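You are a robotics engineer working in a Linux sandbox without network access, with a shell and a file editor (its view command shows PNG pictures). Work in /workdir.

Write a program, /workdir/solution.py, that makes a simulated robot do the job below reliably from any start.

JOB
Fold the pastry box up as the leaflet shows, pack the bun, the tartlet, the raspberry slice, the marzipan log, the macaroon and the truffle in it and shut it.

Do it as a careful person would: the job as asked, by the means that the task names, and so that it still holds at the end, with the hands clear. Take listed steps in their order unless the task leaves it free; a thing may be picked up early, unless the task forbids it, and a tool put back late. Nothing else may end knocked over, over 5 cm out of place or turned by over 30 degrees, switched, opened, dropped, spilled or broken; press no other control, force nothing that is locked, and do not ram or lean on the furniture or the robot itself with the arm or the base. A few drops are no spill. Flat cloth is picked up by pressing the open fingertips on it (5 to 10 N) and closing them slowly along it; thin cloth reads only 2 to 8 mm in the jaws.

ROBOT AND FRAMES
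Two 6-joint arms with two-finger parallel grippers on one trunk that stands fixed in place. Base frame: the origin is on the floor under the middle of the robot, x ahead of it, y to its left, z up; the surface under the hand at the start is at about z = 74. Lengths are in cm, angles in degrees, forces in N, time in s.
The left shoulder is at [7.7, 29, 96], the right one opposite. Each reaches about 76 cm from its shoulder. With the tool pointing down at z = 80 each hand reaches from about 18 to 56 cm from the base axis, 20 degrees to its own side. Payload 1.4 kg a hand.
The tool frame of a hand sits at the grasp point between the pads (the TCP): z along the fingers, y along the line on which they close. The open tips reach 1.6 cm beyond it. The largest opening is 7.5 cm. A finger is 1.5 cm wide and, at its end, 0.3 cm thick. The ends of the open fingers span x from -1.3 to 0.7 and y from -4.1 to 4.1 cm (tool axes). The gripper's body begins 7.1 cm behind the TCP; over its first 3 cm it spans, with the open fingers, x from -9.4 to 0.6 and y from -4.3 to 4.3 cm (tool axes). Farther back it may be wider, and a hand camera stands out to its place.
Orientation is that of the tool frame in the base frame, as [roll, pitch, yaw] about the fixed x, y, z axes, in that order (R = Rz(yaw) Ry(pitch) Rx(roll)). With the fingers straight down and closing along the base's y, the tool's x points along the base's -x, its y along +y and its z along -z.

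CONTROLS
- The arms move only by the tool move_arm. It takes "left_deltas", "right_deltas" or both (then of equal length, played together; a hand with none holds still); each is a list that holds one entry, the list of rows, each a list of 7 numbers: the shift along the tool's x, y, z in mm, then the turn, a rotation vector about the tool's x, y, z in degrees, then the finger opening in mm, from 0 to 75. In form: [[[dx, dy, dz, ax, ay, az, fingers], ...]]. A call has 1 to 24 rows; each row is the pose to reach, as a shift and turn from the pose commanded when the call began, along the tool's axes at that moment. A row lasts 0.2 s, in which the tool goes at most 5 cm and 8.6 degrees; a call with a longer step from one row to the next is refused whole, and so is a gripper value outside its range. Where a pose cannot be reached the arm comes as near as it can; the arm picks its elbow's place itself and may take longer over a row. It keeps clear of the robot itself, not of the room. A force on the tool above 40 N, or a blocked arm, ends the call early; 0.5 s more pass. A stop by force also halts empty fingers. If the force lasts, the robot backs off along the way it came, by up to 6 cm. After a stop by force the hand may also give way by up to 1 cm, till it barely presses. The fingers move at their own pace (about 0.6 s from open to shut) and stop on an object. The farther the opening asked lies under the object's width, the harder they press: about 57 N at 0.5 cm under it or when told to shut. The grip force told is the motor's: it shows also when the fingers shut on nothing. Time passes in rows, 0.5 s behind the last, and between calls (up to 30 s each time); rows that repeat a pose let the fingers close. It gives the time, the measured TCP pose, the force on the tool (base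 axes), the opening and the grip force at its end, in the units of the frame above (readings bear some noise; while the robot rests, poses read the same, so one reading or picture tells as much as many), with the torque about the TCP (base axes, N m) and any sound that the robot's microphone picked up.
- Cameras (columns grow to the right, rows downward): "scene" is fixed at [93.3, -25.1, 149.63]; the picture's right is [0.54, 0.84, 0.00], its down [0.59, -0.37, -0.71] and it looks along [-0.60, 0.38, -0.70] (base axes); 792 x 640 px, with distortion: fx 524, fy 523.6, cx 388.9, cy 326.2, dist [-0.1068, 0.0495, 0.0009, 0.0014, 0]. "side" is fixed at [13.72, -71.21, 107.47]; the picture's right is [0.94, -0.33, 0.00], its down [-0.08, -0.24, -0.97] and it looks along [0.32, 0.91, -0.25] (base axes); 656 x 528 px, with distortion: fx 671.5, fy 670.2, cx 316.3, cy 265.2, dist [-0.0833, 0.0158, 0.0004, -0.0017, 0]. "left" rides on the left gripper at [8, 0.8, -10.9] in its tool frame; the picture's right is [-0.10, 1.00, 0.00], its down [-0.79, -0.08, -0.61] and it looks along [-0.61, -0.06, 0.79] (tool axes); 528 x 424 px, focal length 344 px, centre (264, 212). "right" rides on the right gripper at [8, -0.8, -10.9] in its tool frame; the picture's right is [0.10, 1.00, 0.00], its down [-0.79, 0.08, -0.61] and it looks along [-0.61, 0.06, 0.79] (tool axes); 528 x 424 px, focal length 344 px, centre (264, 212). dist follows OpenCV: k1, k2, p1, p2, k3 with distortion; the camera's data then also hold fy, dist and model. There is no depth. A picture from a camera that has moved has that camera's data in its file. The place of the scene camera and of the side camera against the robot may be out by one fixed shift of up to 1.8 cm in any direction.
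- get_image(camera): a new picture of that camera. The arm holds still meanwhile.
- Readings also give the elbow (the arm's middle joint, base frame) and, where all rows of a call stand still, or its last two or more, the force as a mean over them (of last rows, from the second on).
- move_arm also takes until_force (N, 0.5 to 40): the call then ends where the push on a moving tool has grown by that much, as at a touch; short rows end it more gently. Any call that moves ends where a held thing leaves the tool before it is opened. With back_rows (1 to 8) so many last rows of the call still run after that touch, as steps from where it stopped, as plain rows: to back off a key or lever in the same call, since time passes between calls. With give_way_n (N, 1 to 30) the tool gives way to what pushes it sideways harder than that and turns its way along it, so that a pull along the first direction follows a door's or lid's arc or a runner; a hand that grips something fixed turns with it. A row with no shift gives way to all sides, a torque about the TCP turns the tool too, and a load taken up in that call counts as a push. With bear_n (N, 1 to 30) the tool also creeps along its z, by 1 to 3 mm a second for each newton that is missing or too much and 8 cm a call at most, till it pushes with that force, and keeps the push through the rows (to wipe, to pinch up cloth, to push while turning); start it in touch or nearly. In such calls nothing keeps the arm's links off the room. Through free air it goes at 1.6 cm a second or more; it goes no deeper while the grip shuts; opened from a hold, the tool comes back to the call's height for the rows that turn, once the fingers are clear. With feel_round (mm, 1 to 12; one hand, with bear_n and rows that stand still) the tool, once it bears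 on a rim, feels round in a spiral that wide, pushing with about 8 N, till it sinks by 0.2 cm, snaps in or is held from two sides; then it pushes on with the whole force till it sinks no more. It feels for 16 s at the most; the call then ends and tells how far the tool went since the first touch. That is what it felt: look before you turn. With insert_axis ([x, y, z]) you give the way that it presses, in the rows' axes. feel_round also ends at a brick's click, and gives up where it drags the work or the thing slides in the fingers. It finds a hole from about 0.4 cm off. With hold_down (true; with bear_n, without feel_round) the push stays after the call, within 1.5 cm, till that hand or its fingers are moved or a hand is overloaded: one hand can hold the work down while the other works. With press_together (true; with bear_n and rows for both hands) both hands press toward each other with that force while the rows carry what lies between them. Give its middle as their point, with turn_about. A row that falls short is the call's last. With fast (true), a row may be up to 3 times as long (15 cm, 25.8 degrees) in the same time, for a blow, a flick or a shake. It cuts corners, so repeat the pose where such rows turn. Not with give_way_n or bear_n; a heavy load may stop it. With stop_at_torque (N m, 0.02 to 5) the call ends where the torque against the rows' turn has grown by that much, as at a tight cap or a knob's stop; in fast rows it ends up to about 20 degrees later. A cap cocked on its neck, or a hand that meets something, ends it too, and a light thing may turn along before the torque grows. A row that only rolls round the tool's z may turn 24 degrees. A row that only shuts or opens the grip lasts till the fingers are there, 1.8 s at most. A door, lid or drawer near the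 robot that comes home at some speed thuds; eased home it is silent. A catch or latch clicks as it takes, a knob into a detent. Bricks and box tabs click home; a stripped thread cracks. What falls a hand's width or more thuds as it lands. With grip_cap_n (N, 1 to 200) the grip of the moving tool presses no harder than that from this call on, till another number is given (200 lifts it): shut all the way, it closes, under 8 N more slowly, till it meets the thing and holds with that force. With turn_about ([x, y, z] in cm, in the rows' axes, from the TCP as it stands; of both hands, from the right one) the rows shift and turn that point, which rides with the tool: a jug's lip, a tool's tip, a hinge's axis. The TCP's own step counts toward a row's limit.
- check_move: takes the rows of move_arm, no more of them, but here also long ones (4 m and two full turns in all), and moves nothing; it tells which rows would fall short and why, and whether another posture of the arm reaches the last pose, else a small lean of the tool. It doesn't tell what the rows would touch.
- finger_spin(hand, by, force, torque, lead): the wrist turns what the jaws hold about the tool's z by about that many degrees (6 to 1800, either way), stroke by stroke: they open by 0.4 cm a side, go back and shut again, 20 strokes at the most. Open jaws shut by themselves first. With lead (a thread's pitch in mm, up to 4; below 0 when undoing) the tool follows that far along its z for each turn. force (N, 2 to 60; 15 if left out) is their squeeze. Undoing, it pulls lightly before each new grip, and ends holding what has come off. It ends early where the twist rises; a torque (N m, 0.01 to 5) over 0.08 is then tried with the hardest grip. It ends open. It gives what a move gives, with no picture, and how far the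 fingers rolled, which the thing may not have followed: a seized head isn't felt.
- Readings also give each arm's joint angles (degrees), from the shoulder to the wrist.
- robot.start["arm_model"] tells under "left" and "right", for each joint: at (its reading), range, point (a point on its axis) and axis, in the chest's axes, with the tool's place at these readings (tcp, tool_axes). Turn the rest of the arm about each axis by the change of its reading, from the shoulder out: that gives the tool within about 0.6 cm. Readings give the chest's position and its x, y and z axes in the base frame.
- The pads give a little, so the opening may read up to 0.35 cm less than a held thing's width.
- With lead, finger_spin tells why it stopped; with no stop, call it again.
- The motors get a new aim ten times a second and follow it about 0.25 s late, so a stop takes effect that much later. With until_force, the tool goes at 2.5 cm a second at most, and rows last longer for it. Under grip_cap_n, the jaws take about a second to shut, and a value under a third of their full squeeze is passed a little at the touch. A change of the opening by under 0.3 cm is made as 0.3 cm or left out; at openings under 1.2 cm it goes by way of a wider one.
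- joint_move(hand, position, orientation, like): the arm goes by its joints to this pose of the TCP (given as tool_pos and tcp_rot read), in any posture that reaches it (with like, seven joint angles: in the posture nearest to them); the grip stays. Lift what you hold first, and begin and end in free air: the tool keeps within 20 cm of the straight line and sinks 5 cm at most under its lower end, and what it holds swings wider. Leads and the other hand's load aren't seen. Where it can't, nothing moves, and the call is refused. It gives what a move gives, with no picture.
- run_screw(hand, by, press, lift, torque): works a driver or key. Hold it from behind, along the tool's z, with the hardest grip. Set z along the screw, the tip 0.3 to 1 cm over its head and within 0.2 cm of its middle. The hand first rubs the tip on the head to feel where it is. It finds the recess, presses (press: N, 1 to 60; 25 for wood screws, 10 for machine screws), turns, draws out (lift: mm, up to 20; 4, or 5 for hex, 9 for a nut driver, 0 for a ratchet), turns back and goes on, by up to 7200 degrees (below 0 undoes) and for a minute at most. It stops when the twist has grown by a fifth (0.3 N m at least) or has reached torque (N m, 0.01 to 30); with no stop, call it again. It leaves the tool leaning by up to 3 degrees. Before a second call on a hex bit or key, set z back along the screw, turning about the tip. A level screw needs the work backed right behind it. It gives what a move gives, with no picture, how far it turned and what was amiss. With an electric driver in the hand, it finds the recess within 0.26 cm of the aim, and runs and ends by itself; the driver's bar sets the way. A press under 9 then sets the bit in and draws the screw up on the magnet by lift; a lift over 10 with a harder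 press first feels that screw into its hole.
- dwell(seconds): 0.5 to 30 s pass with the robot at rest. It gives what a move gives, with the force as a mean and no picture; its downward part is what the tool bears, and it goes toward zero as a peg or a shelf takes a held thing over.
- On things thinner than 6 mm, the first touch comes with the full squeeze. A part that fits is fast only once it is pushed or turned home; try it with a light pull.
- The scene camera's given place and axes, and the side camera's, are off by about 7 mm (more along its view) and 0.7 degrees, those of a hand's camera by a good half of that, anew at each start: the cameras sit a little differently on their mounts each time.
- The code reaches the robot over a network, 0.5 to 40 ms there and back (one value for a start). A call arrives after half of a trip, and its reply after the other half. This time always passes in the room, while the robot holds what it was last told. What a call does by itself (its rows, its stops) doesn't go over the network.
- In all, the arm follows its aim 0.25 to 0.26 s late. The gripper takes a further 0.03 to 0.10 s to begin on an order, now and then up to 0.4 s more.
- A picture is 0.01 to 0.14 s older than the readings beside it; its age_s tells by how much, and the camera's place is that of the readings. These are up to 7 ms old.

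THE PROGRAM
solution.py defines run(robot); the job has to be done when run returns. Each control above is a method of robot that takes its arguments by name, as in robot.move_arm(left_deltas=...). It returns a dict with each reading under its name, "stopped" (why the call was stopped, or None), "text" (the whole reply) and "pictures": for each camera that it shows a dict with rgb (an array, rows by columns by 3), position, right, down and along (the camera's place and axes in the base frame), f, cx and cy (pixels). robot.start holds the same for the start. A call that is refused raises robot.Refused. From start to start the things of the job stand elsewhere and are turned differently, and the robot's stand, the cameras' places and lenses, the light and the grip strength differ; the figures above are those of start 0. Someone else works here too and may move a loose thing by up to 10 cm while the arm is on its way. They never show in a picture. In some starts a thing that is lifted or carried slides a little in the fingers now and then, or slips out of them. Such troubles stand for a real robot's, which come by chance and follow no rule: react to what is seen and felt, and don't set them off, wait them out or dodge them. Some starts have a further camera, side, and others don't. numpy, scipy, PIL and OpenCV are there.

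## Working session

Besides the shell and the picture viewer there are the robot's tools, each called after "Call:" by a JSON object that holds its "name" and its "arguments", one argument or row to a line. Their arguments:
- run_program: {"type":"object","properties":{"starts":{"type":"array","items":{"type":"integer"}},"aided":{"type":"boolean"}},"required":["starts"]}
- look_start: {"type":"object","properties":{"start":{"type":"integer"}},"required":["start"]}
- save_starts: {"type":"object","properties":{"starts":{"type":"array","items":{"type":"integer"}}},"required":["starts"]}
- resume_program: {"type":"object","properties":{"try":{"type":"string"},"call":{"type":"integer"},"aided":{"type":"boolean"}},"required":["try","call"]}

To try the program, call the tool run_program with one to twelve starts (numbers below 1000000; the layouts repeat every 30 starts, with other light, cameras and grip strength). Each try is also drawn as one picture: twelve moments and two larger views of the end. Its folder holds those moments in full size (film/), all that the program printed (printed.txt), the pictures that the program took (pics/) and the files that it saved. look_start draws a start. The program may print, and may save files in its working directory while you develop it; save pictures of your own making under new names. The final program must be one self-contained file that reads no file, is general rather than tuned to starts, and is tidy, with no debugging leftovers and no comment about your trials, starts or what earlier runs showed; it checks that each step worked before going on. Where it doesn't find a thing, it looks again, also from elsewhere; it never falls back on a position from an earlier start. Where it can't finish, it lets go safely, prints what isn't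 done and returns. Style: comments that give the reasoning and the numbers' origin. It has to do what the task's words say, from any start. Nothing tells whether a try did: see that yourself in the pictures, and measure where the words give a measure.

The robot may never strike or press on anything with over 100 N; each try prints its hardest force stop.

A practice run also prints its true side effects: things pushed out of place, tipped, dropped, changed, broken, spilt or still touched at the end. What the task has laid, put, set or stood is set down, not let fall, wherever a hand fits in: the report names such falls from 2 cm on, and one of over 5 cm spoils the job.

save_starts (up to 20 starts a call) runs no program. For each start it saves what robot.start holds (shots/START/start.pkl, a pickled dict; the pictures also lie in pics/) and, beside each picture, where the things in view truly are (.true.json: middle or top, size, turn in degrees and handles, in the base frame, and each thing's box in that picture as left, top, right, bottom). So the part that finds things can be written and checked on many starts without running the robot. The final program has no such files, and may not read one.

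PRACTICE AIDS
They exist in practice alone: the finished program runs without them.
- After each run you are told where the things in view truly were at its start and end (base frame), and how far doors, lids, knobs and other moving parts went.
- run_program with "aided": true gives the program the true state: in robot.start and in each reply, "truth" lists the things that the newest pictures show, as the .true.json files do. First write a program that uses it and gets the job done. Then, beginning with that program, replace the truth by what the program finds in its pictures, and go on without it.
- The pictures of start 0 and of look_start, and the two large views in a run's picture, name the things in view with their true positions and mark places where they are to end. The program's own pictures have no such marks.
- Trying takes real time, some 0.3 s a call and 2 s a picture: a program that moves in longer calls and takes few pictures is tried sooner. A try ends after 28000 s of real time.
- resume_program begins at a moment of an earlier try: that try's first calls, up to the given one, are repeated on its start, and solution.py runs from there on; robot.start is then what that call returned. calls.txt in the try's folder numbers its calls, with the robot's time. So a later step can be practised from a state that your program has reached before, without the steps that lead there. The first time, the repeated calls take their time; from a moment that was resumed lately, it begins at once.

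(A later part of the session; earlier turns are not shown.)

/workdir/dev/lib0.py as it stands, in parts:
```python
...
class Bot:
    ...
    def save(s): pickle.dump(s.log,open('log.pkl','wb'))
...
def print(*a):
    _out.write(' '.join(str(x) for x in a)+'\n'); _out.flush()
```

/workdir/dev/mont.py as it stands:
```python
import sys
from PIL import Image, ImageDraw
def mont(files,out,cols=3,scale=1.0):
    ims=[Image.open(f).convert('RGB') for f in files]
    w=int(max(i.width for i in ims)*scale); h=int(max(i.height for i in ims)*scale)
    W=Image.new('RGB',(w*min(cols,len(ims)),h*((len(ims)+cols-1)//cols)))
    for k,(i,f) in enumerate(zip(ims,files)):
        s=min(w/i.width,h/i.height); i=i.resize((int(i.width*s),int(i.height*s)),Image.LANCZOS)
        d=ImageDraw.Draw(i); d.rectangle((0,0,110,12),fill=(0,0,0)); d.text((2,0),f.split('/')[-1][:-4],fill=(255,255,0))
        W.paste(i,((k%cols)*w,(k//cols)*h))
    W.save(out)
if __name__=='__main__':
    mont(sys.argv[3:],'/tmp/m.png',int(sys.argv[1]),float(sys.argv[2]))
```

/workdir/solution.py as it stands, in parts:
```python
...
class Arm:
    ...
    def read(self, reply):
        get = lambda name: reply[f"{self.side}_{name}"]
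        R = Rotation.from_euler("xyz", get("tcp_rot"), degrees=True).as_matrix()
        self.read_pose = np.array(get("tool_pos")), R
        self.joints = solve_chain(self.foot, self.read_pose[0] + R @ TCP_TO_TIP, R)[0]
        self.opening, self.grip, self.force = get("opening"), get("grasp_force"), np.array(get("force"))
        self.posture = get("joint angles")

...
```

```bash
cd /workdir && cmp solution.py /tmp/sol_v4.py && echo same; cat dev/ends.py | head -60; ls runs/128_start5028 runs/128_start5028/pics | head -150; cat runs/128_start5028/printed.txt
```

```text
same
# the last look into the open box, and the last picture of the shut one, for every start of a run
import sys,glob,re,subprocess
ins,outs=[],[]
for d in sorted(glob.glob(f'/workdir/runs/{sys.argv[1]}_*')):
    P=sorted(glob.glob(d+'/pics/*.png'),key=lambda f:int(re.search(r'(\d+)_\w+\.png',f)[1]))
    last=max(i for i,f in enumerate(P) if 'scene' in f)
    ins.append([f for f in P[:last] if 'right' in f][-1]); outs.append(P[-1])
subprocess.run(['python','/workdir/dev/mont.py','4','0.62']+(ins if sys.argv[2]=='in' else outs))
runs/128_start5028:
calls.txt
film
film.png
pics
printed.txt
solution.py

runs/128_start5028/pics:
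000_left.json
000_left.png
000_right.json
000_right.png
000_scene.json
000_scene.png
000_side.json
000_side.png
002_scene.json
002_scene.png
006_left.json
006_left.png
009_left.json
009_left.png
011_left.json
011_left.png
014_left.json
014_left.png
016_left.json
016_left.png
019_left.json
019_left.png
021_left.json
021_left.png
024_left.json
024_left.png
026_left.json
026_left.png
030_scene.json
030_scene.png
034_left.json
034_left.png
052_left.json
052_left.png
056_left.json
056_left.png
060_left.json
060_left.png
078_left.json
078_left.png
082_left.json
082_left.png
084_left.json
084_left.png
095_left.json
095_left.png
099_left.json
099_left.png
103_left.json
103_left.png
112_left.json
112_left.png
115_left.json
115_left.png
119_left.json
119_left.png
136_left.json
136_left.png
139_left.json
139_left.png
143_left.json
143_left.png
160_left.json
160_left.png
163_left.json
163_left.png
166_left.json
166_left.png
177_left.json
177_left.png
180_left.json
180_left.png
183_left.json
183_left.png
194_left.json
194_left.png
197_left.json
197_left.png
199_left.json
199_left.png
212_left.json
212_left.png
215_left.json
215_left.png
217_left.json
217_left.png
226_left.json
226_left.png
230_left.json
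230_left.png
233_left.json
233_left.png
241_left.json
241_left.png
244_left.json
244_left.png
247_right.json
247_right.png
249_right.json
249_right.png
251_right.json
251_right.png
254_right.json
254_right.png
256_right.json
256_right.png
258_right.json
258_right.png
260_right.json
260_right.png
262_right.json
262_right.png
264_right.json
264_right.png
268_right.json
268_right.png
273_left.json
273_left.png
282_left.json
282_left.png
291_left.json
291_left.png
300_left.json
300_left.png
312_left.json
312_left.png
315_left.json
315_left.png
318_right.json
318_right.png
322_left.json
322_left.png
339_left.json
339_left.png
343_left.json
343_left.png
346_left.json
346_left.png
355_left.json
355_left.png
359_left.json
The box is folded, packed and shut.
```

```bash
cd /workdir && for d in runs/128_*; do echo "== $d"; wc -l < $d/calls.txt; cat $d/printed.txt | head -20; grep -ci "left the tool\|slid\|slip\|thud" $d/calls.txt; done; head -5 runs/128_start5028/calls.txt
```

```text
== runs/128_start5010
836
The box is folded, packed and shut.
0
== runs/128_start5012
865
The box is folded, packed and shut.
0
== runs/128_start5014
871
The box is folded, packed and shut.
0
== runs/128_start5016
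768
The box is folded, packed and shut.
0
== runs/128_start5017
847
The box is folded, packed and shut.
0
== runs/128_start5019
859
The box is folded, packed and shut.
0
== runs/128_start5022
889
The box is folded, packed and shut.
0
== runs/128_start5023
952
The box is folded, packed and shut.
0
== runs/128_start5024
845
The box is folded, packed and shut.
0
== runs/128_start5025
891
The box is folded, packed and shut.
0
== runs/128_start5028
820
The box is folded, packed and shut.
0
== runs/128_start5031
1073
The box is folded, packed and shut.
0
1 2.6 s move_arm
2 2.6 s get_image
3 10.6 s move_arm
4 12.5 s move_arm
5 12.6 s get_image
```

```bash
cd /workdir && python dev/ends.py 128 in && cp /tmp/m.png /tmp/m_in.png && python dev/ends.py 128 out && cp /tmp/m.png /tmp/m_out.png; ls runs/128_start5028/pics/*.png | tail -30
```

```text
runs/128_start5028/pics/722_right.png
runs/128_start5028/pics/724_right.png
runs/128_start5028/pics/727_right.png
runs/128_start5028/pics/735_scene.png
runs/128_start5028/pics/741_right.png
runs/128_start5028/pics/744_right.png
runs/128_start5028/pics/747_right.png
runs/128_start5028/pics/760_right.png
runs/128_start5028/pics/762_right.png
runs/128_start5028/pics/773_scene.png
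runs/128_start5028/pics/779_right.png
runs/128_start5028/pics/781_right.png
runs/128_start5028/pics/783_right.png
runs/128_start5028/pics/794_scene.png
runs/128_start5028/pics/800_right.png
runs/128_start5028/pics/802_right.png
runs/128_start5028/pics/805_right.png
runs/128_start5028/pics/815_scene.png
runs/128_start5028/pics/821_right.png
runs/128_start5028/pics/823_right.png
runs/128_start5028/pics/826_right.png
runs/128_start5028/pics/836_scene.png
runs/128_start5028/pics/842_right.png
runs/128_start5028/pics/844_scene.png
runs/128_start5028/pics/846_right.png
runs/128_start5028/pics/853_left.png
runs/128_start5028/pics/871_left.png
runs/128_start5028/pics/874_left.png
runs/128_start5028/pics/876_left.png
runs/128_start5028/pics/879_left.png
```

View /tmp/m_in.png

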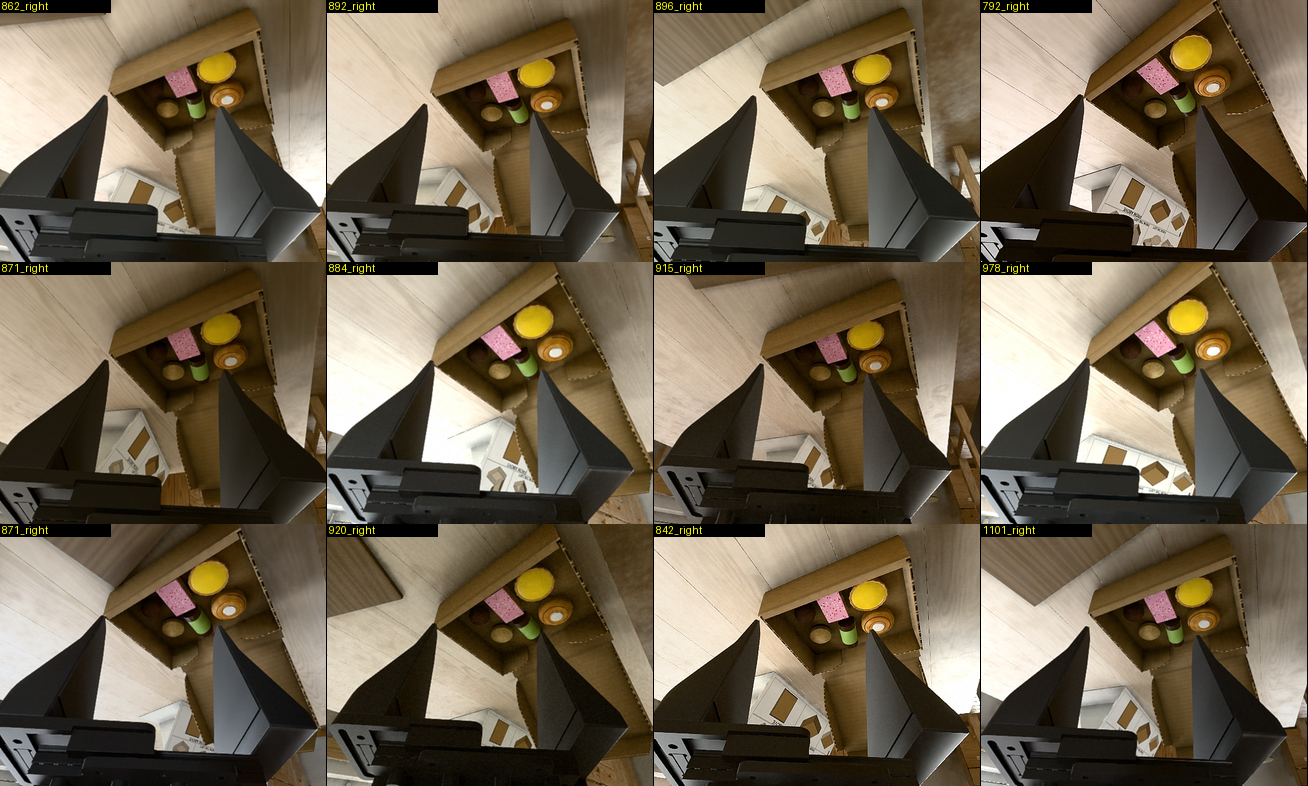

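View /tmp/m_out.png

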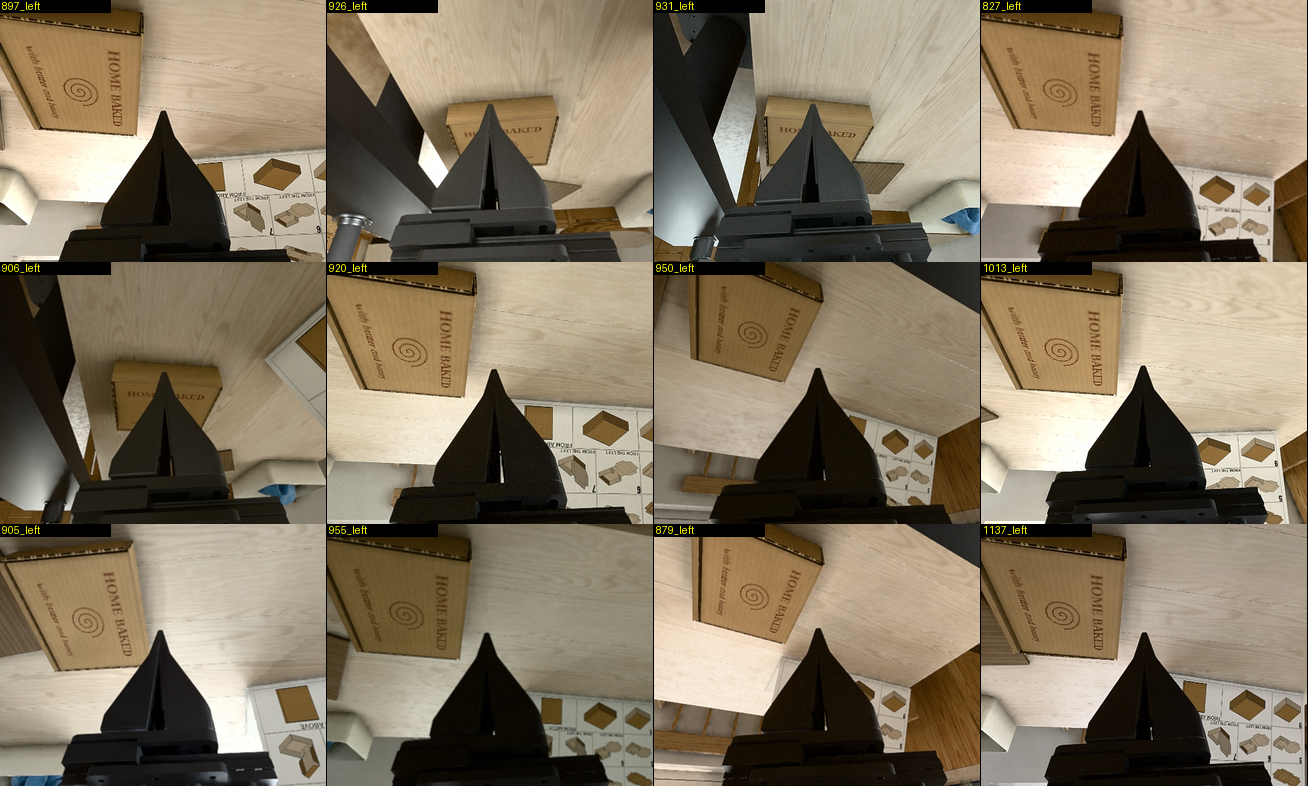

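```bash
cd /workdir && python - <<'E'
import glob,re
import numpy as np
from PIL import Image
tiles=[]
for d in sorted(glob.glob('runs/128_*')):
    P=sorted(glob.glob(d+'/pics/*.png'),key=lambda f:int(re.search(r'(\d+)_\w+\.png',f)[1]))
    names=[re.search(r'(\d+)_(\w+)\.png',f).groups() for f in P]
    print(d[-4:],' '.join(n+c[0] for n,c in names[-52:]))
    print('   scene pictures:',[n for n,c in names if c=='scene'])
    last=max(i for i,f in enumerate(P) if 'scene' in f)
    f=[f for f in P[:last] if 'right' in f][-1]
    a=np.asarray(Image.open(f).convert('RGB').crop((160,0,480,240)),float)/255
    tiles.append((a**0.55*255).astype('uint8'))
Image.fromarray(np.vstack([np.hstack(tiles[i:i+4]) for i in (0,4,8)])).save('/tmp/bright.png')
E
grep -n "def " solution.py | tail -50
```

```text
5010 633l 642l 644l 646l 655l 658l 660l 668l 671l 674r 679l 689l 692l 695r 700l 713l 716l 719s 722r 725r 728r 730r 733r 746s 752r 754r 757r 767s 773r 775r 779r 790s 796r 798r 802r 812s 818r 820r 824r 834s 840r 842r 845r 856s 862r 864s 866r 871l 889l 892l 894l 897l
   scene pictures: ['000', '002', '032', '719', '746', '767', '790', '812', '834', '856', '864']
5012 650l 666l 668l 670l 679l 681l 683l 691l 694l 697l 705l 708l 711r 716l 726l 729l 733r 738l 751l 754l 756s 759r 762r 774s 780r 782r 785r 796s 802r 805r 809r 820s 827r 830r 833r 843s 849r 851r 854r 864s 870r 872r 875r 886s 892r 894s 896r 900l 918l 921l 923l 926l
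   scene pictures: ['000', '002', '030', '756', '774', '796', '820', '843', '864', '886', '894']
5014 678l 687l 690l 692l 699l 702l 708r 713l 723l 726l 729r 734l 747l 750l 752s 754r 757r 770s 771r 777r 779r 782r 794s 795r 801r 803r 806r 819s 820r 826r 828r 831r 842s 843r 849r 851r 854r 866s 867r 873r 875r 878r 889s 890r 896r 898s 900r 905l 923l 926l 928l 931l
   scene pictures: ['000', '002', '030', '752', '770', '794', '819', '842', '866', '889', '898']
5016 578l 581l 583l 591l 594l 597l 604l 608l 612r 617l 627l 630l 633r 639l 650l 653l 655s 657r 660r 671s 677r 679r 681r 691s 697r 700r 703r 714s 715r 721r 723r 726r 738s 739r 745r 747r 750r 761s 762r 768r 770r 773r 785s 786r 792r 794s 796r 801l 819l 822l 824l 827l
   scene pictures: ['000', '002', '030', '655', '671', '691', '714', '738', '761', '785', '794']
5017 638l 647l 649l 651l 661l 663l 665l 673l 676l 679r 684l 695l 698l 702r 707l 721l 724l 727s 730r 733r 744s 750r 752r 754r 766s 772r 774r 778r 792s 799r 802r 805r 817s 818r 824r 826r 829r 840s 841r 847r 849r 852r 864s 865r 871r 873s 875r 880l 898l 901l 903l 906l
   scene pictures: ['000', '002', '030', '727', '744', '766', '792', '817', '840', '864', '873']
5019 658l 668l 670l 672l 681l 683l 686l 693l 696l 700r 705l 715l 718l 721r 726l 740l 743l 745s 747r 750r 760s 766r 768r 771r 774r 776r 779r 789s 796r 798r 801r 812s 818r 821r 824r 835s 841r 843r 847r 858s 864r 866r 869r 878s 884r 886s 888r 893l 912l 915l 917l 920l
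   scene pictures: ['000', '002', '032', '745', '760', '789', '812', '835', '858', '878', '886']
5022 702l 704l 714l 716l 718l 726l 729l 732r 737l 748l 751l 754r 758l 769l 772l 774s 775s 778r 780r 782r 784r 786r 789r 801s 807r 809r 811r 820s 826r 829r 832r 845s 851r 853r 856r 868s 874r 876r 879r 888s 894r 896r 899r 909s 915r 917s 919r 924l 942l 945l 947l 950l
   scene pictures: ['000', '002', '030', '774', '775', '801', '820', '845', '868', '888', '909', '917']
5023 738l 754l 756l 758l 767l 769l 771l 779l 782l 786l 793l 796l 799r 804l 814l 817l 821r 826l 837l 840l 842s 845r 848r 859s 865r 867r 870r 880s 887r 890r 893r 906s 912r 914r 918r 930s 936r 938r 941r 952s 958r 960r 963r 972s 978r 980s 982r 986l 1005l 1008l 1010l 1013l
   scene pictures: ['000', '002', '030', '842', '859', '880', '906', '930', '952', '972', '980']
5024 636l 651l 653l 655l 665l 667l 669l 678l 680l 683l 692l 695l 698r 703l 712l 715l 718r 724l 736l 739l 741s 744r 747r 758s 764r 766r 769r 778s 784r 787r 790r 802s 808r 810r 813r 823s 829r 831r 834r 843s 849r 851r 854r 865s 871r 873s 875r 880l 898l 901l 903l 905l
   scene pictures: ['000', '002', '030', '741', '758', '778', '802', '823', '843', '865', '873']
5025 693l 695l 697l 707l 709l 711l 720l 722l 724l 731l 734l 739r 745l 755l 758l 761r 766l 779l 782l 784s 786r 789r 800s 806r 808r 811r 822s 829r 832r 835r 846s 852r 854r 857r 868s 874r 876r 880r 891s 897r 899r 902r 913s 914r 920r 922s 924r 929l 947l 950l 952l 955l
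   scene pictures: ['000', '001', '029', '784', '800', '822', '846', '868', '891', '913', '922']
5028 616l 618l 628l 630l 632l 641l 643l 645l 652l 655l 659r 664l 674l 677l 680r 685l 697l 700l 702s 704r 706r 716s 722r 724r 727r 735s 741r 744r 747r 760r 762r 773s 779r 781r 783r 794s 800r 802r 805r 815s 821r 823r 826r 836s 842r 844s 846r 853l 871l 874l 876l 879l
   scene pictures: ['000', '002', '030', '702', '716', '735', '773', '794', '815', '836', '844']
5031 901l 904r 909l 921l 924l 926s 927s 930r 932r 935r 938r 940r 943r 953s 954r 960r 962r 965r 975s 976r 985l 988l 992r 995r 1010r 1012r 1014r 1025s 1026r 1032r 1034r 1037r 1048s 1049r 1055r 1057r 1060r 1071s 1072r 1078r 1080r 1083r 1094s 1095r 1101r 1103s 1105r 1110l 1129l 1132l 1134l 1137l
   scene pictures: ['000', '002', '033', '487', '926', '927', '953', '975', '1025', '1048', '1071', '1094', '1103']
1857:def bear(job, steps, pace):
1869:def carry(job, place, way):
1885:def set_down(job, name, place, way):
1901:def sweep(name, top=102):
1919:    def __init__(self, robot):
1929:    def hook(self):
1932:    def lid(self):
1935:    def height(self):
1939:    def fits(self, arm, step, spare=3):
1942:    def act(self, arm, steps, pace=0.7, **options):
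1945:    def park(self, arm, aside=40):
1947:        def withdraw(arm, aside):
1960:    def doubt(self, spot, why):
1967:    def approach(self, arm, step, check=True):
1981:    def retreat(self):
1996:    def until(self, done, attempt, guesses, what, tries=6):
2011:    def view(self, arm=None):
2018:    def survey(self, target, wanted, shunned=()):
2042:    def look(self, *guesses):
2066:    def calibrate(self, arm, doubt, outliers):
2077:    def get_bearings(self):
2106:    def make_room(self, *needs):
2125:    def handles(self, offsets):
2131:    def take_side(self, hinge, angle):
2137:    def slide(self, hinge, angle, path):
2149:    def flap_need(self, name, stage, top=134):
2157:    def fold_flap(self, name, least):
2164:        def attempt():
2182:    def fold_sides(self):
2190:    def calibrate_right(self):
2199:    def fold_ears(self):
2202:        def attempt():
2214:    def crease_hook(self):
2218:        def attempt():
2232:    def fold_front(self):
2236:        def attempt():
2254:    def fold_back(self):
2255:        def attempt():
2269:    def look_down(self, spot):
2281:    def left_out(self):
2289:    def spots_for(self, name, everywhere):
2299:    def locate(self, name, everywhere):
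2314:    def slot(self, name):
2317:    def box_has_stayed(self):
2323:    def transfer(self, name, take, put):
2343:    def pack(self, name):
2372:    def pack_strays(self):
2380:    def shut(self):
2381:        def attempt():
2393:def run(robot):
```

View /tmp/bright.png

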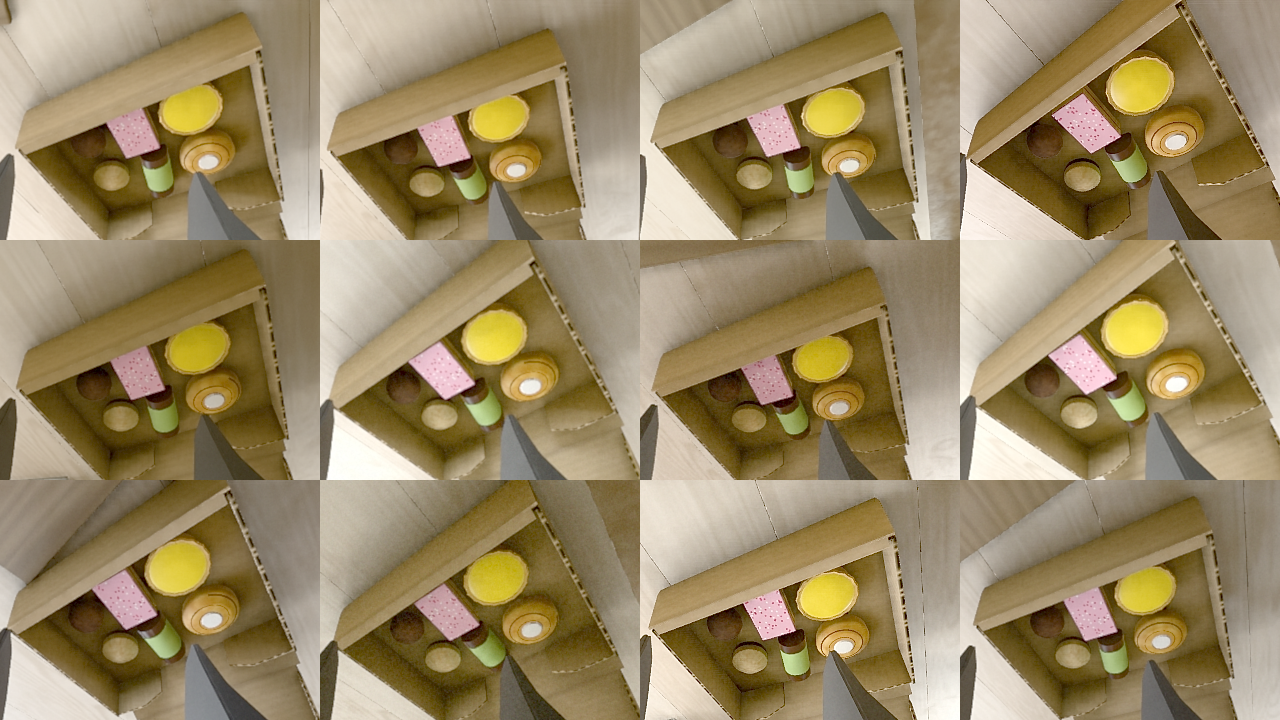

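View /workdir/runs/128_start5028/film.png

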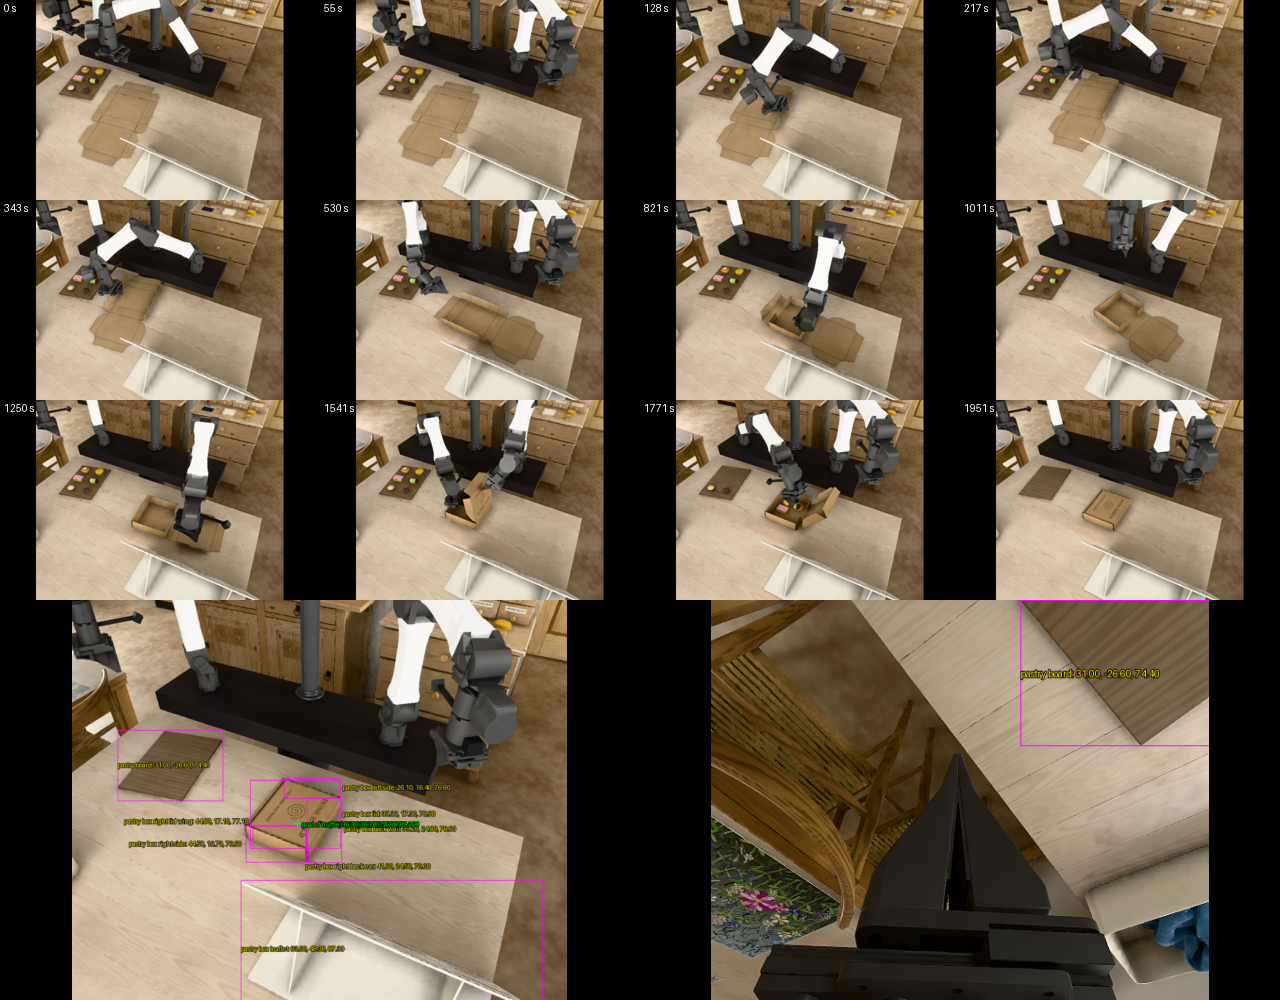

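```bash
cd /workdir && sed -n 1835,1900p solution.py; sed -n 2286,2420p solution.py; R=runs/128_start; python dev/mont.py 5 0.5 ${R}5028/pics/{741,744,747,760,762}_right.png ${R}5019/pics/{768,771,774,776,779}_right.png ${R}5010/pics/{722,725,728,730,733}_right.png ${R}5022/pics/{780,782,784,786,789}_right.png ${R}5031/pics/{932,935,938,940,943}_right.png ${R}5031/pics/{976,992,995,1010,1014}_right.png; sed -n 722,752p ${R}5028/calls.txt
```

```text
        if GRIPS[name] > 1 or arm.opening < width - 0.15:
            break
        job.move(arm, [at(wide)] * 3)
        job.move(arm, [at(0)], grip_cap_n=GRIPS[name])
    if width - 1.7 < arm.opening < width + 0.9:           # the pads and the pastry give by up to 1.1 cm
        return place
    # Fingers that miss the middle of a round pastry squeeze it out the other way, which tells where to aim next.
    job.move(arm, [at(wide)] * 4 + [at(wide, HOVER), hover], 0.3)
    after = close_up(job, name, found)
    pushed = 0 if after is None else (after - found)[:3] @ ahead
    if abs(pushed) > 0.7:
        job.shortfall = np.clip(job.shortfall + 0.7 * np.sign(pushed), -0.7, 1.4)
    raise Trouble(f"the fingers missed the {name}")


def emptied(job):
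    """Whether the pastry has slipped out.  Empty fingers read up to 2 N, so under 3 N they are shut to tell."""
    if job.right.grip < 3:
        job.move(job.right, [Step(*job.right.pose(), 0)] * 7)
    return job.right.opening < EMPTY


def bear(job, steps, pace):
    """Moves a pastry.  One that has slid in the fingers hangs lower, so it goes on only if no wall lies ahead."""
    for last in (False, False, True):
        try:
            return job.move(job.right, steps, pace, carrying=True)
        except Trouble as reason:
            wall_ahead = job.box.holds(job.right.pose()[0]) != job.box.holds(steps[-1].tip)
            if last or wall_ahead or "left the tool" not in str(reason) or emptied(job):
                raise
            steps, pace = steps[-1:] * 2, 0.25


def carry(job, place, way):
    """To over the place, no higher than need be."""
    arm, goal, steps = job.right, grip_step(place, *way, 0), []
    (tip, R), end = arm.pose(), arm.joints_for(goal.tip, goal.R)[0]
    count = int(max(abs(end - arm.joints).max() / 4, np.linalg.norm(goal.tip - tip) / 2)) + 1
    for share in np.linspace(0, 1, count + 1):
        p, R = arm.pose(arm.joints + share * (end - arm.joints))
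        near = abs((p - job.box.origin) @ job.box.R)[:2].max() < 14      # half the box, half a pastry, a step and a cm
        steps.append(Step(np.r_[p[:2], TABLE + 0.4 + (OVER_WALL if near else OVER_BOARD)], R, goal.opening))
    over = goal._replace(tip=np.r_[goal.tip[:2], steps[-1].tip[2]])
    bear(job, steps + [over] * 2, 0.6)
    job.settle(arm, over)
    if emptied(job):
        raise Trouble("the pastry has slipped out")


def set_down(job, name, place, way):
    """Shutting the fingers again over it tells whether it has stayed down."""
    arm, at = job.right, lambda opening, up: grip_step(place, *way, opening, up)
    for spare in (0.5, 1.2, 2):
        wide = max(PASTRIES[name].width, arm.opening) + spare
        bear(job, [at(0, 1.7), at(0, -0.1)], 0.25)
        job.move(arm, [at(wide, -0.1)] * 4)
        job.move(arm, [at(wide, 2.5), at(wide, OVER_WALL)], 0.25)
        job.move(arm, [at(0, OVER_WALL)])
        if arm.opening < EMPTY:
            break
    job.pastries[name] = place


# ----------------------------------------------------------------------------------------- the job

        return {name: place for name, place in found.items()
                if place[0] > self.ground.edge and not self.box.holds(place[:3])}

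    def spots_for(self, name, everywhere):
        """Where the pastry was last seen, where the scene camera sees it, then the box and the table in reach."""
        if name in self.pastries:
            yield self.pastries[name]
        yield from (place for other, place in self.left_out().items() if other == name)
        if everywhere:
            yield self.box.place
            yield from (self.right.foot + reach * turn(UP, way)[:, 0]
                        for reach in (42, 56, 25) for way in range(-15, 66, 20))

    def locate(self, name, everywhere):
        """A pastry is measured near the middle of a picture.  Those still to be packed are noted on the way."""
        later = list(PASTRIES)[list(PASTRIES).index(name) + 1:]
        for spot in self.spots_for(name, everywhere):
            for _ in range(2):
                found = find_pastries(self.look_down(spot), spot, 20, self.box)
                self.pastries.update({other: place for other, place in found.items()
                                      if other in later and not self.box.holds(place[:3])})
                if name not in found:
                    break
                if np.linalg.norm(found[name][:2] - spot[:2]) < 5:
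                    self.pastries[name] = found[name]
                    return found[name]
                spot = found[name]

    def slot(self, name):
        return np.r_[self.box.point(slot_of(name)[:3]), self.box.place[2] + 90]

    def box_has_stayed(self):
        """The scene camera tells this best; the hand's stands in where an arm is in its way."""
        fits = (fit_box([self.view(arm)], self.box, play=(0.01, 0.01)) for arm in (None, self.right))
        shift = lambda fit: np.linalg.norm((fit.box.place - self.box.place) * [1, 1, 0.1])
        return any(fit.support > 0.57 and fit.count > 50 and shift(fit) < 1 for fit in fits)

    def transfer(self, name, take, put):
        """If the box has been moved meanwhile, the pastry goes back to where it was."""
        place, slot, put = pick_up(self, name, take), self.slot(name), (put[0] + self.box.place[2], put[1])
        slot[2] += place[2] - self.pastries[name][2]     # the hand's height errs as much there as here
        trusted, self.checked = self.checked, False
        try:
            carry(self, slot, put)
            if trusted or self.box_has_stayed():
                return set_down(self, name, slot, put)
        except Trouble:
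            if emptied(self):
                self.pastries[name] = np.r_[self.right.pose()[0][:2], place[2:]]
                raise
        carry(self, place, take)
        set_down(self, name, place, take)
        before = self.box.place
        self.look()
        self.checked = np.linalg.norm((self.box.place - before)[:2]) < 0.7
        raise Trouble("the way into the box wasn't clear")

    def pack(self, name):
        """The walls' shade can hide a pastry.  So one that has left the fingers over the box's floor counts
        as packed unless it is seen elsewhere."""
        placed, self.pastries = False, self.pastries or self.left_out()
        for _ in range(7):
            if not placed:
                self.make_room(*lid_needs(self), *pack_needs(self))
                self.park(self.left)
            place = self.locate(name, everywhere=not placed)
            if place is None:
                if placed or name in self.pastries and self.box.holds(self.pastries[name][:3]):
                    return
                raise GiveUp(f"the {name} can't be found")
            inside = self.box.holds(place[:3])
            if inside and (placed or np.linalg.norm((place - self.slot(name))[:2]) < 1.5):
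                return
            worth, take, put = choose_grip(self, name, place)
            if inside and worth < 0.2:
                return
            if take is None:
                raise GiveUp(f"the {name} is out of reach")
            try:
                placed = False
                self.transfer(name, take, put)
                placed = True
            except Trouble:
                self.retreat()
        raise GiveUp(f"the {name} won't go into the box")

    def pack_strays(self):
        """A last look round, in case one has come out again or the box was moved under it."""
        for name, place in self.left_out().items():
            found = find_pastries(self.look_down(place), place, 5, self.box, 1.5 * SURE)
            if name in found and not self.box.holds(found[name][:3]):
                self.pastries[name] = found[name]
                self.pack(name)

    def shut(self):
        def attempt():
            _, skew, _, way = self.make_room(*lid_needs(self))
            self.park(self.left)
            shut_lid(self, skew, way)

        # A lid whose flap has missed the box springs up again by 60 degrees or more.
        self.until(lambda: self.lid() > 167, attempt, [LIDS], "the box isn't shut", 5)
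        self.look(*([{wing: angle} for angle in (90, -20, -5, 10)] for wing in WINGS))
        if min(self.box.angles[wing] for wing in WINGS) < 45:
            raise GiveUp("a wing of the lid is left outside")


def run(robot):
    job = Job(robot)
    steps = [("find the blank", job.get_bearings), ("fold the sides", job.fold_sides),
             ("calibrate the right arm", job.calibrate_right), ("fold the ears", job.fold_ears),
             ("crease the inner wall", job.crease_hook), ("lock the front wall", job.fold_front),
             *((f"fold the {name}", partial(job.fold_flap, name, least)) for name, least in LID_FOLDS.items()),
             ("fold the back wall", job.fold_back),
             *((f"pack the {name}", partial(job.pack, name)) for name in PASTRIES),
             ("check that all are packed", job.pack_strays), ("shut the box", job.shut)]
    # Each step goes by what it sees, so after a mishap it can simply begin again.
    mishaps = 0
    while steps:
        try:
            steps[0][1]()
            steps.pop(0)
        except (Trouble, GiveUp) as reason:
            job.retreat()
            mishaps += 1
            if isinstance(reason, GiveUp) or mishaps > 6:
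                print(f"Stopped: {reason}.  Not done: {', '.join(what for what, _ in steps)}.")
                break
    else:
        print("The box is folded, packed and shut.")
    for arm in (job.right, job.left):
        with suppress(Trouble):
            job.park(arm)
722 1753.8 s move_arm
723 1753.8 s get_image
724 1755.1 s move_arm
725 1756.4 s move_arm
726 1757.8 s move_arm
727 1758.7 s move_arm
728 1759.6 s move_arm
729 1761.0 s move_arm
730 1763.1 s move_arm
731 1768.4 s move_arm
732 1769.5 s move_arm
733 1771.5 s move_arm
734 1771.5 s get_image
735 1773.3 s move_arm
736 1774.9 s move_arm
737 1776.8 s move_arm
738 1779.3 s move_arm
739 1782.1 s move_arm
740 1782.1 s get_image
741 1786.9 s move_arm
742 1786.9 s get_image
743 1791.8 s move_arm
744 1793.1 s move_arm
745 1793.1 s get_image
746 1794.3 s move_arm
747 1795.6 s move_arm
748 1796.5 s move_arm
749 1797.5 s move_arm
750 1798.8 s move_arm
751 1801.1 s move_arm
752 1806.5 s move_arm
```

View /tmp/m.png

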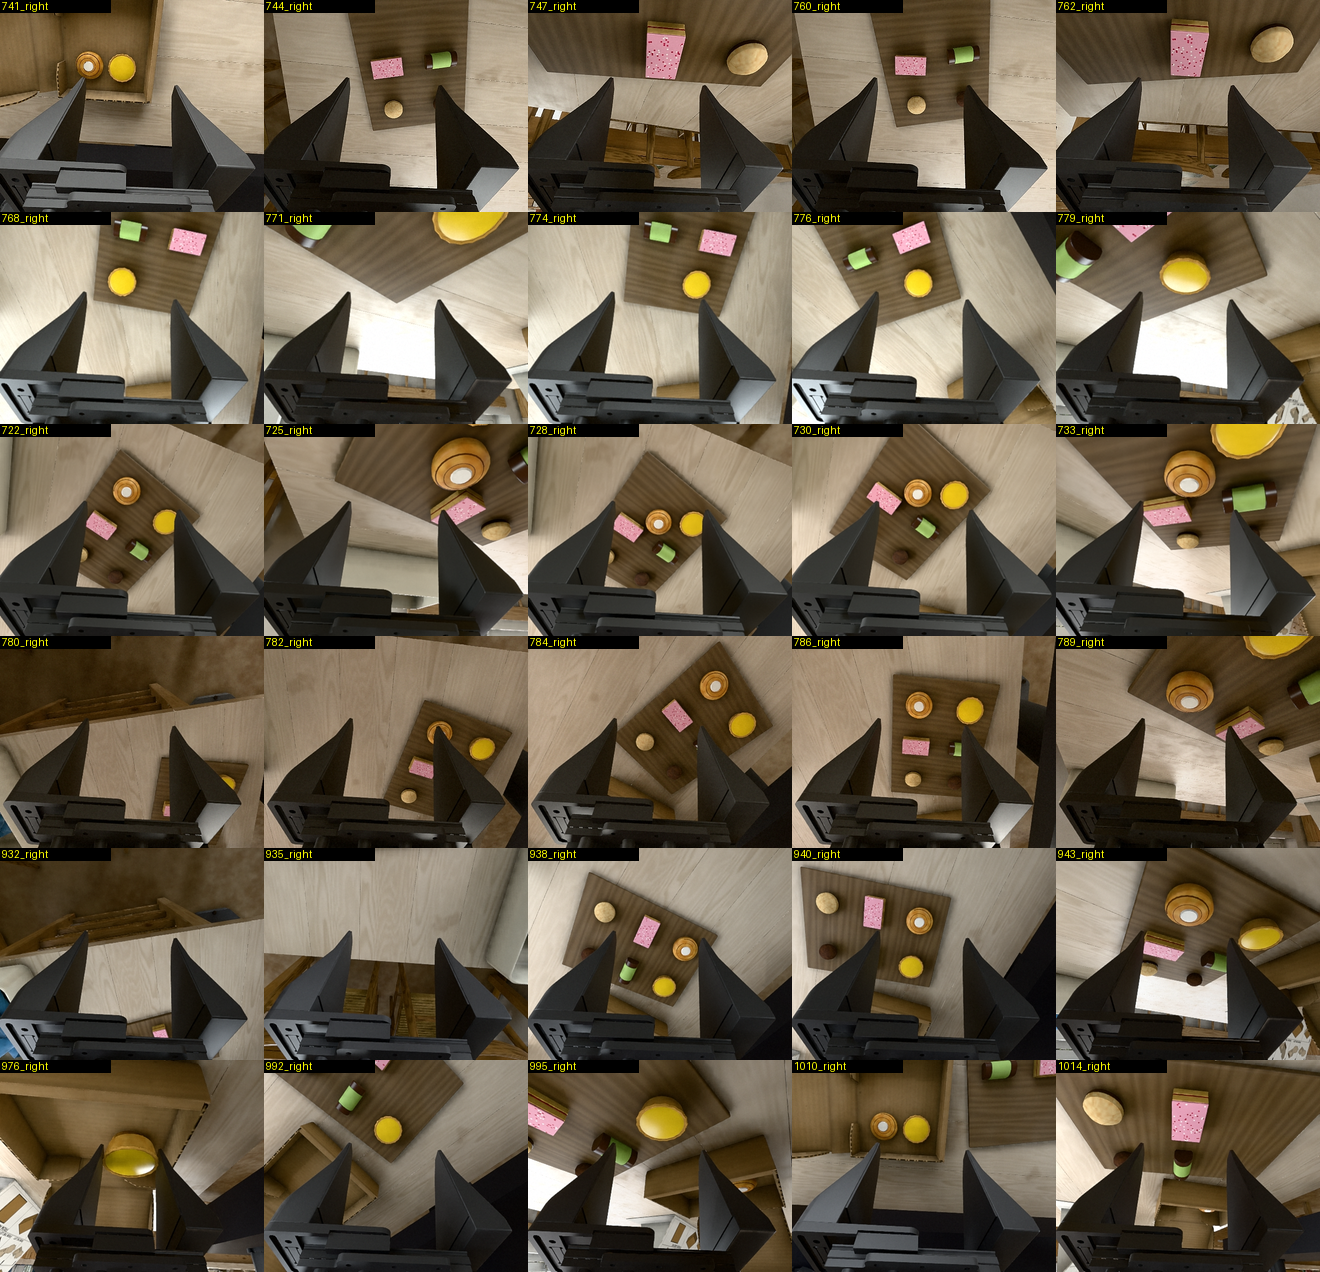

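```bash
cd /workdir && sed -n 700,734p runs/128_start5028/calls.txt; sed -n 1808,1846p solution.py; cat runs/128_start5028/pics/747_right.json | head -c 900; echo; python -c "import ast;ast.parse(open('solution.py').read());print('ok')"; grep -n "open(\|truth\|pickle\|imwrite\|imread" solution.py; cmp solution.py runs/128_start5028/solution.py && echo identical
```

```text
700 1699.1 s get_image
701 1704.8 s move_arm
702 1704.8 s get_image
703 1706.3 s move_arm
704 1707.6 s move_arm
705 1708.5 s move_arm
706 1709.5 s move_arm
707 1710.8 s move_arm
708 1713.1 s move_arm
709 1718.5 s move_arm
710 1723.8 s move_arm
711 1727.9 s move_arm
712 1729.4 s move_arm
713 1729.4 s get_image
714 1731.2 s move_arm
715 1732.8 s move_arm
716 1734.7 s move_arm
717 1737.4 s move_arm
718 1742.0 s move_arm
719 1742.0 s get_image
720 1748.0 s move_arm
721 1748.0 s get_image
722 1753.8 s move_arm
723 1753.8 s get_image
724 1755.1 s move_arm
725 1756.4 s move_arm
726 1757.8 s move_arm
727 1758.7 s move_arm
728 1759.6 s move_arm
729 1761.0 s move_arm
730 1763.1 s move_arm
731 1768.4 s move_arm
732 1769.5 s move_arm
733 1771.5 s move_arm
734 1771.5 s get_image
        before = height
    return height


def pick_up(job, name, way):
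    """A last picture from just over the pastry and a touch beside it take out what the calibration leaves.
    Gives its place as this hand finds it."""
    arm, width, place = job.right, PASTRIES[name].width, job.pastries[name]
    hover, ahead = grip_step(place, *way, 7.5, HOVER), turn(UP, way[0])[:, 0]
    job.travel(arm, hover, job.height(), grip_cap_n=FREE_GRIP)
    job.settle(arm, hover)
    found = close_up(job, name, place)
    if found is None or abs(sin(found[3] - place[3])) > 0.5:
        job.doubt(hover.tip, f"the {name} seems to have been moved")
        found = place
    # The view is slanted, so along it an error in the hand's height shows as a shift: half of that is believed.
    shift = found[:3] - place[:3]
    shift -= np.clip(shift @ ahead / 2, -0.6, 0.6) * ahead
    place = np.r_[place[:3] + shift + job.shortfall * ahead, found[3]]
    at = lambda opening, up=0: grip_step(place, *way, opening, up)
    wide = min(width + 2.2 + (5.4 * abs(sin(way[0] - place[3])) if name in LONG else 0), 7.5)
    job.move(arm, [at(wide, HOVER), at(wide, 2.5)], 0.4)
    job.settle(arm, at(wide, 2.5))
    place[2] = touch_down(job, partial(at, wide))
    job.move(arm, [at(wide, 1), at(wide)], 0.2)
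    job.move(arm, [at(0)], grip_cap_n=GRIPS[name])
    for _ in range(5):                                    # under the lowest cap they may halt at the first touch
        if GRIPS[name] > 1 or arm.opening < width - 0.15:
            break
        job.move(arm, [at(wide)] * 3)
        job.move(arm, [at(0)], grip_cap_n=GRIPS[name])
    if width - 1.7 < arm.opening < width + 0.9:           # the pads and the pastry give by up to 1.1 cm
        return place
    # Fingers that miss the middle of a round pastry squeeze it out the other way, which tells where to aim next.
    job.move(arm, [at(wide)] * 4 + [at(wide, HOVER), hover], 0.3)
    after = close_up(job, name, found)
    pushed = 0 if after is None else (after - found)[:3] @ ahead
    if abs(pushed) > 0.7:
        job.shortfall = np.clip(job.shortfall + 0.7 * np.sign(pushed), -0.7, 1.4)
{"position": [28.49, -19.99, 88.53], "right": [0.9552, 0.295, -0.0235], "down": [0.1712, -0.4858, 0.8571], "along": [0.2414, -0.8227, -0.5146], "f": 344.1, "cx": 264.0, "cy": 212.0, "age_s": 0.031}
ok
identical
```

```bash
cd /workdir && sed -n 684,713p runs/128_start5028/calls.txt
```

```text
684 1671.1 s get_image
685 1676.6 s move_arm
686 1677.9 s move_arm
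687 1677.9 s get_image
688 1679.2 s move_arm
689 1680.5 s move_arm
690 1681.5 s move_arm
691 1682.4 s move_arm
692 1683.7 s move_arm
693 1686.0 s move_arm
694 1687.9 s move_arm
695 1689.8 s move_arm
696 1692.9 s move_arm
697 1694.4 s move_arm
698 1695.1 s joint_move
699 1699.0 s move_arm
700 1699.1 s get_image
701 1704.8 s move_arm
702 1704.8 s get_image
703 1706.3 s move_arm
704 1707.6 s move_arm
705 1708.5 s move_arm
706 1709.5 s move_arm
707 1710.8 s move_arm
708 1713.1 s move_arm
709 1718.5 s move_arm
710 1723.8 s move_arm
711 1727.9 s move_arm
712 1729.4 s move_arm
713 1729.4 s get_image
```

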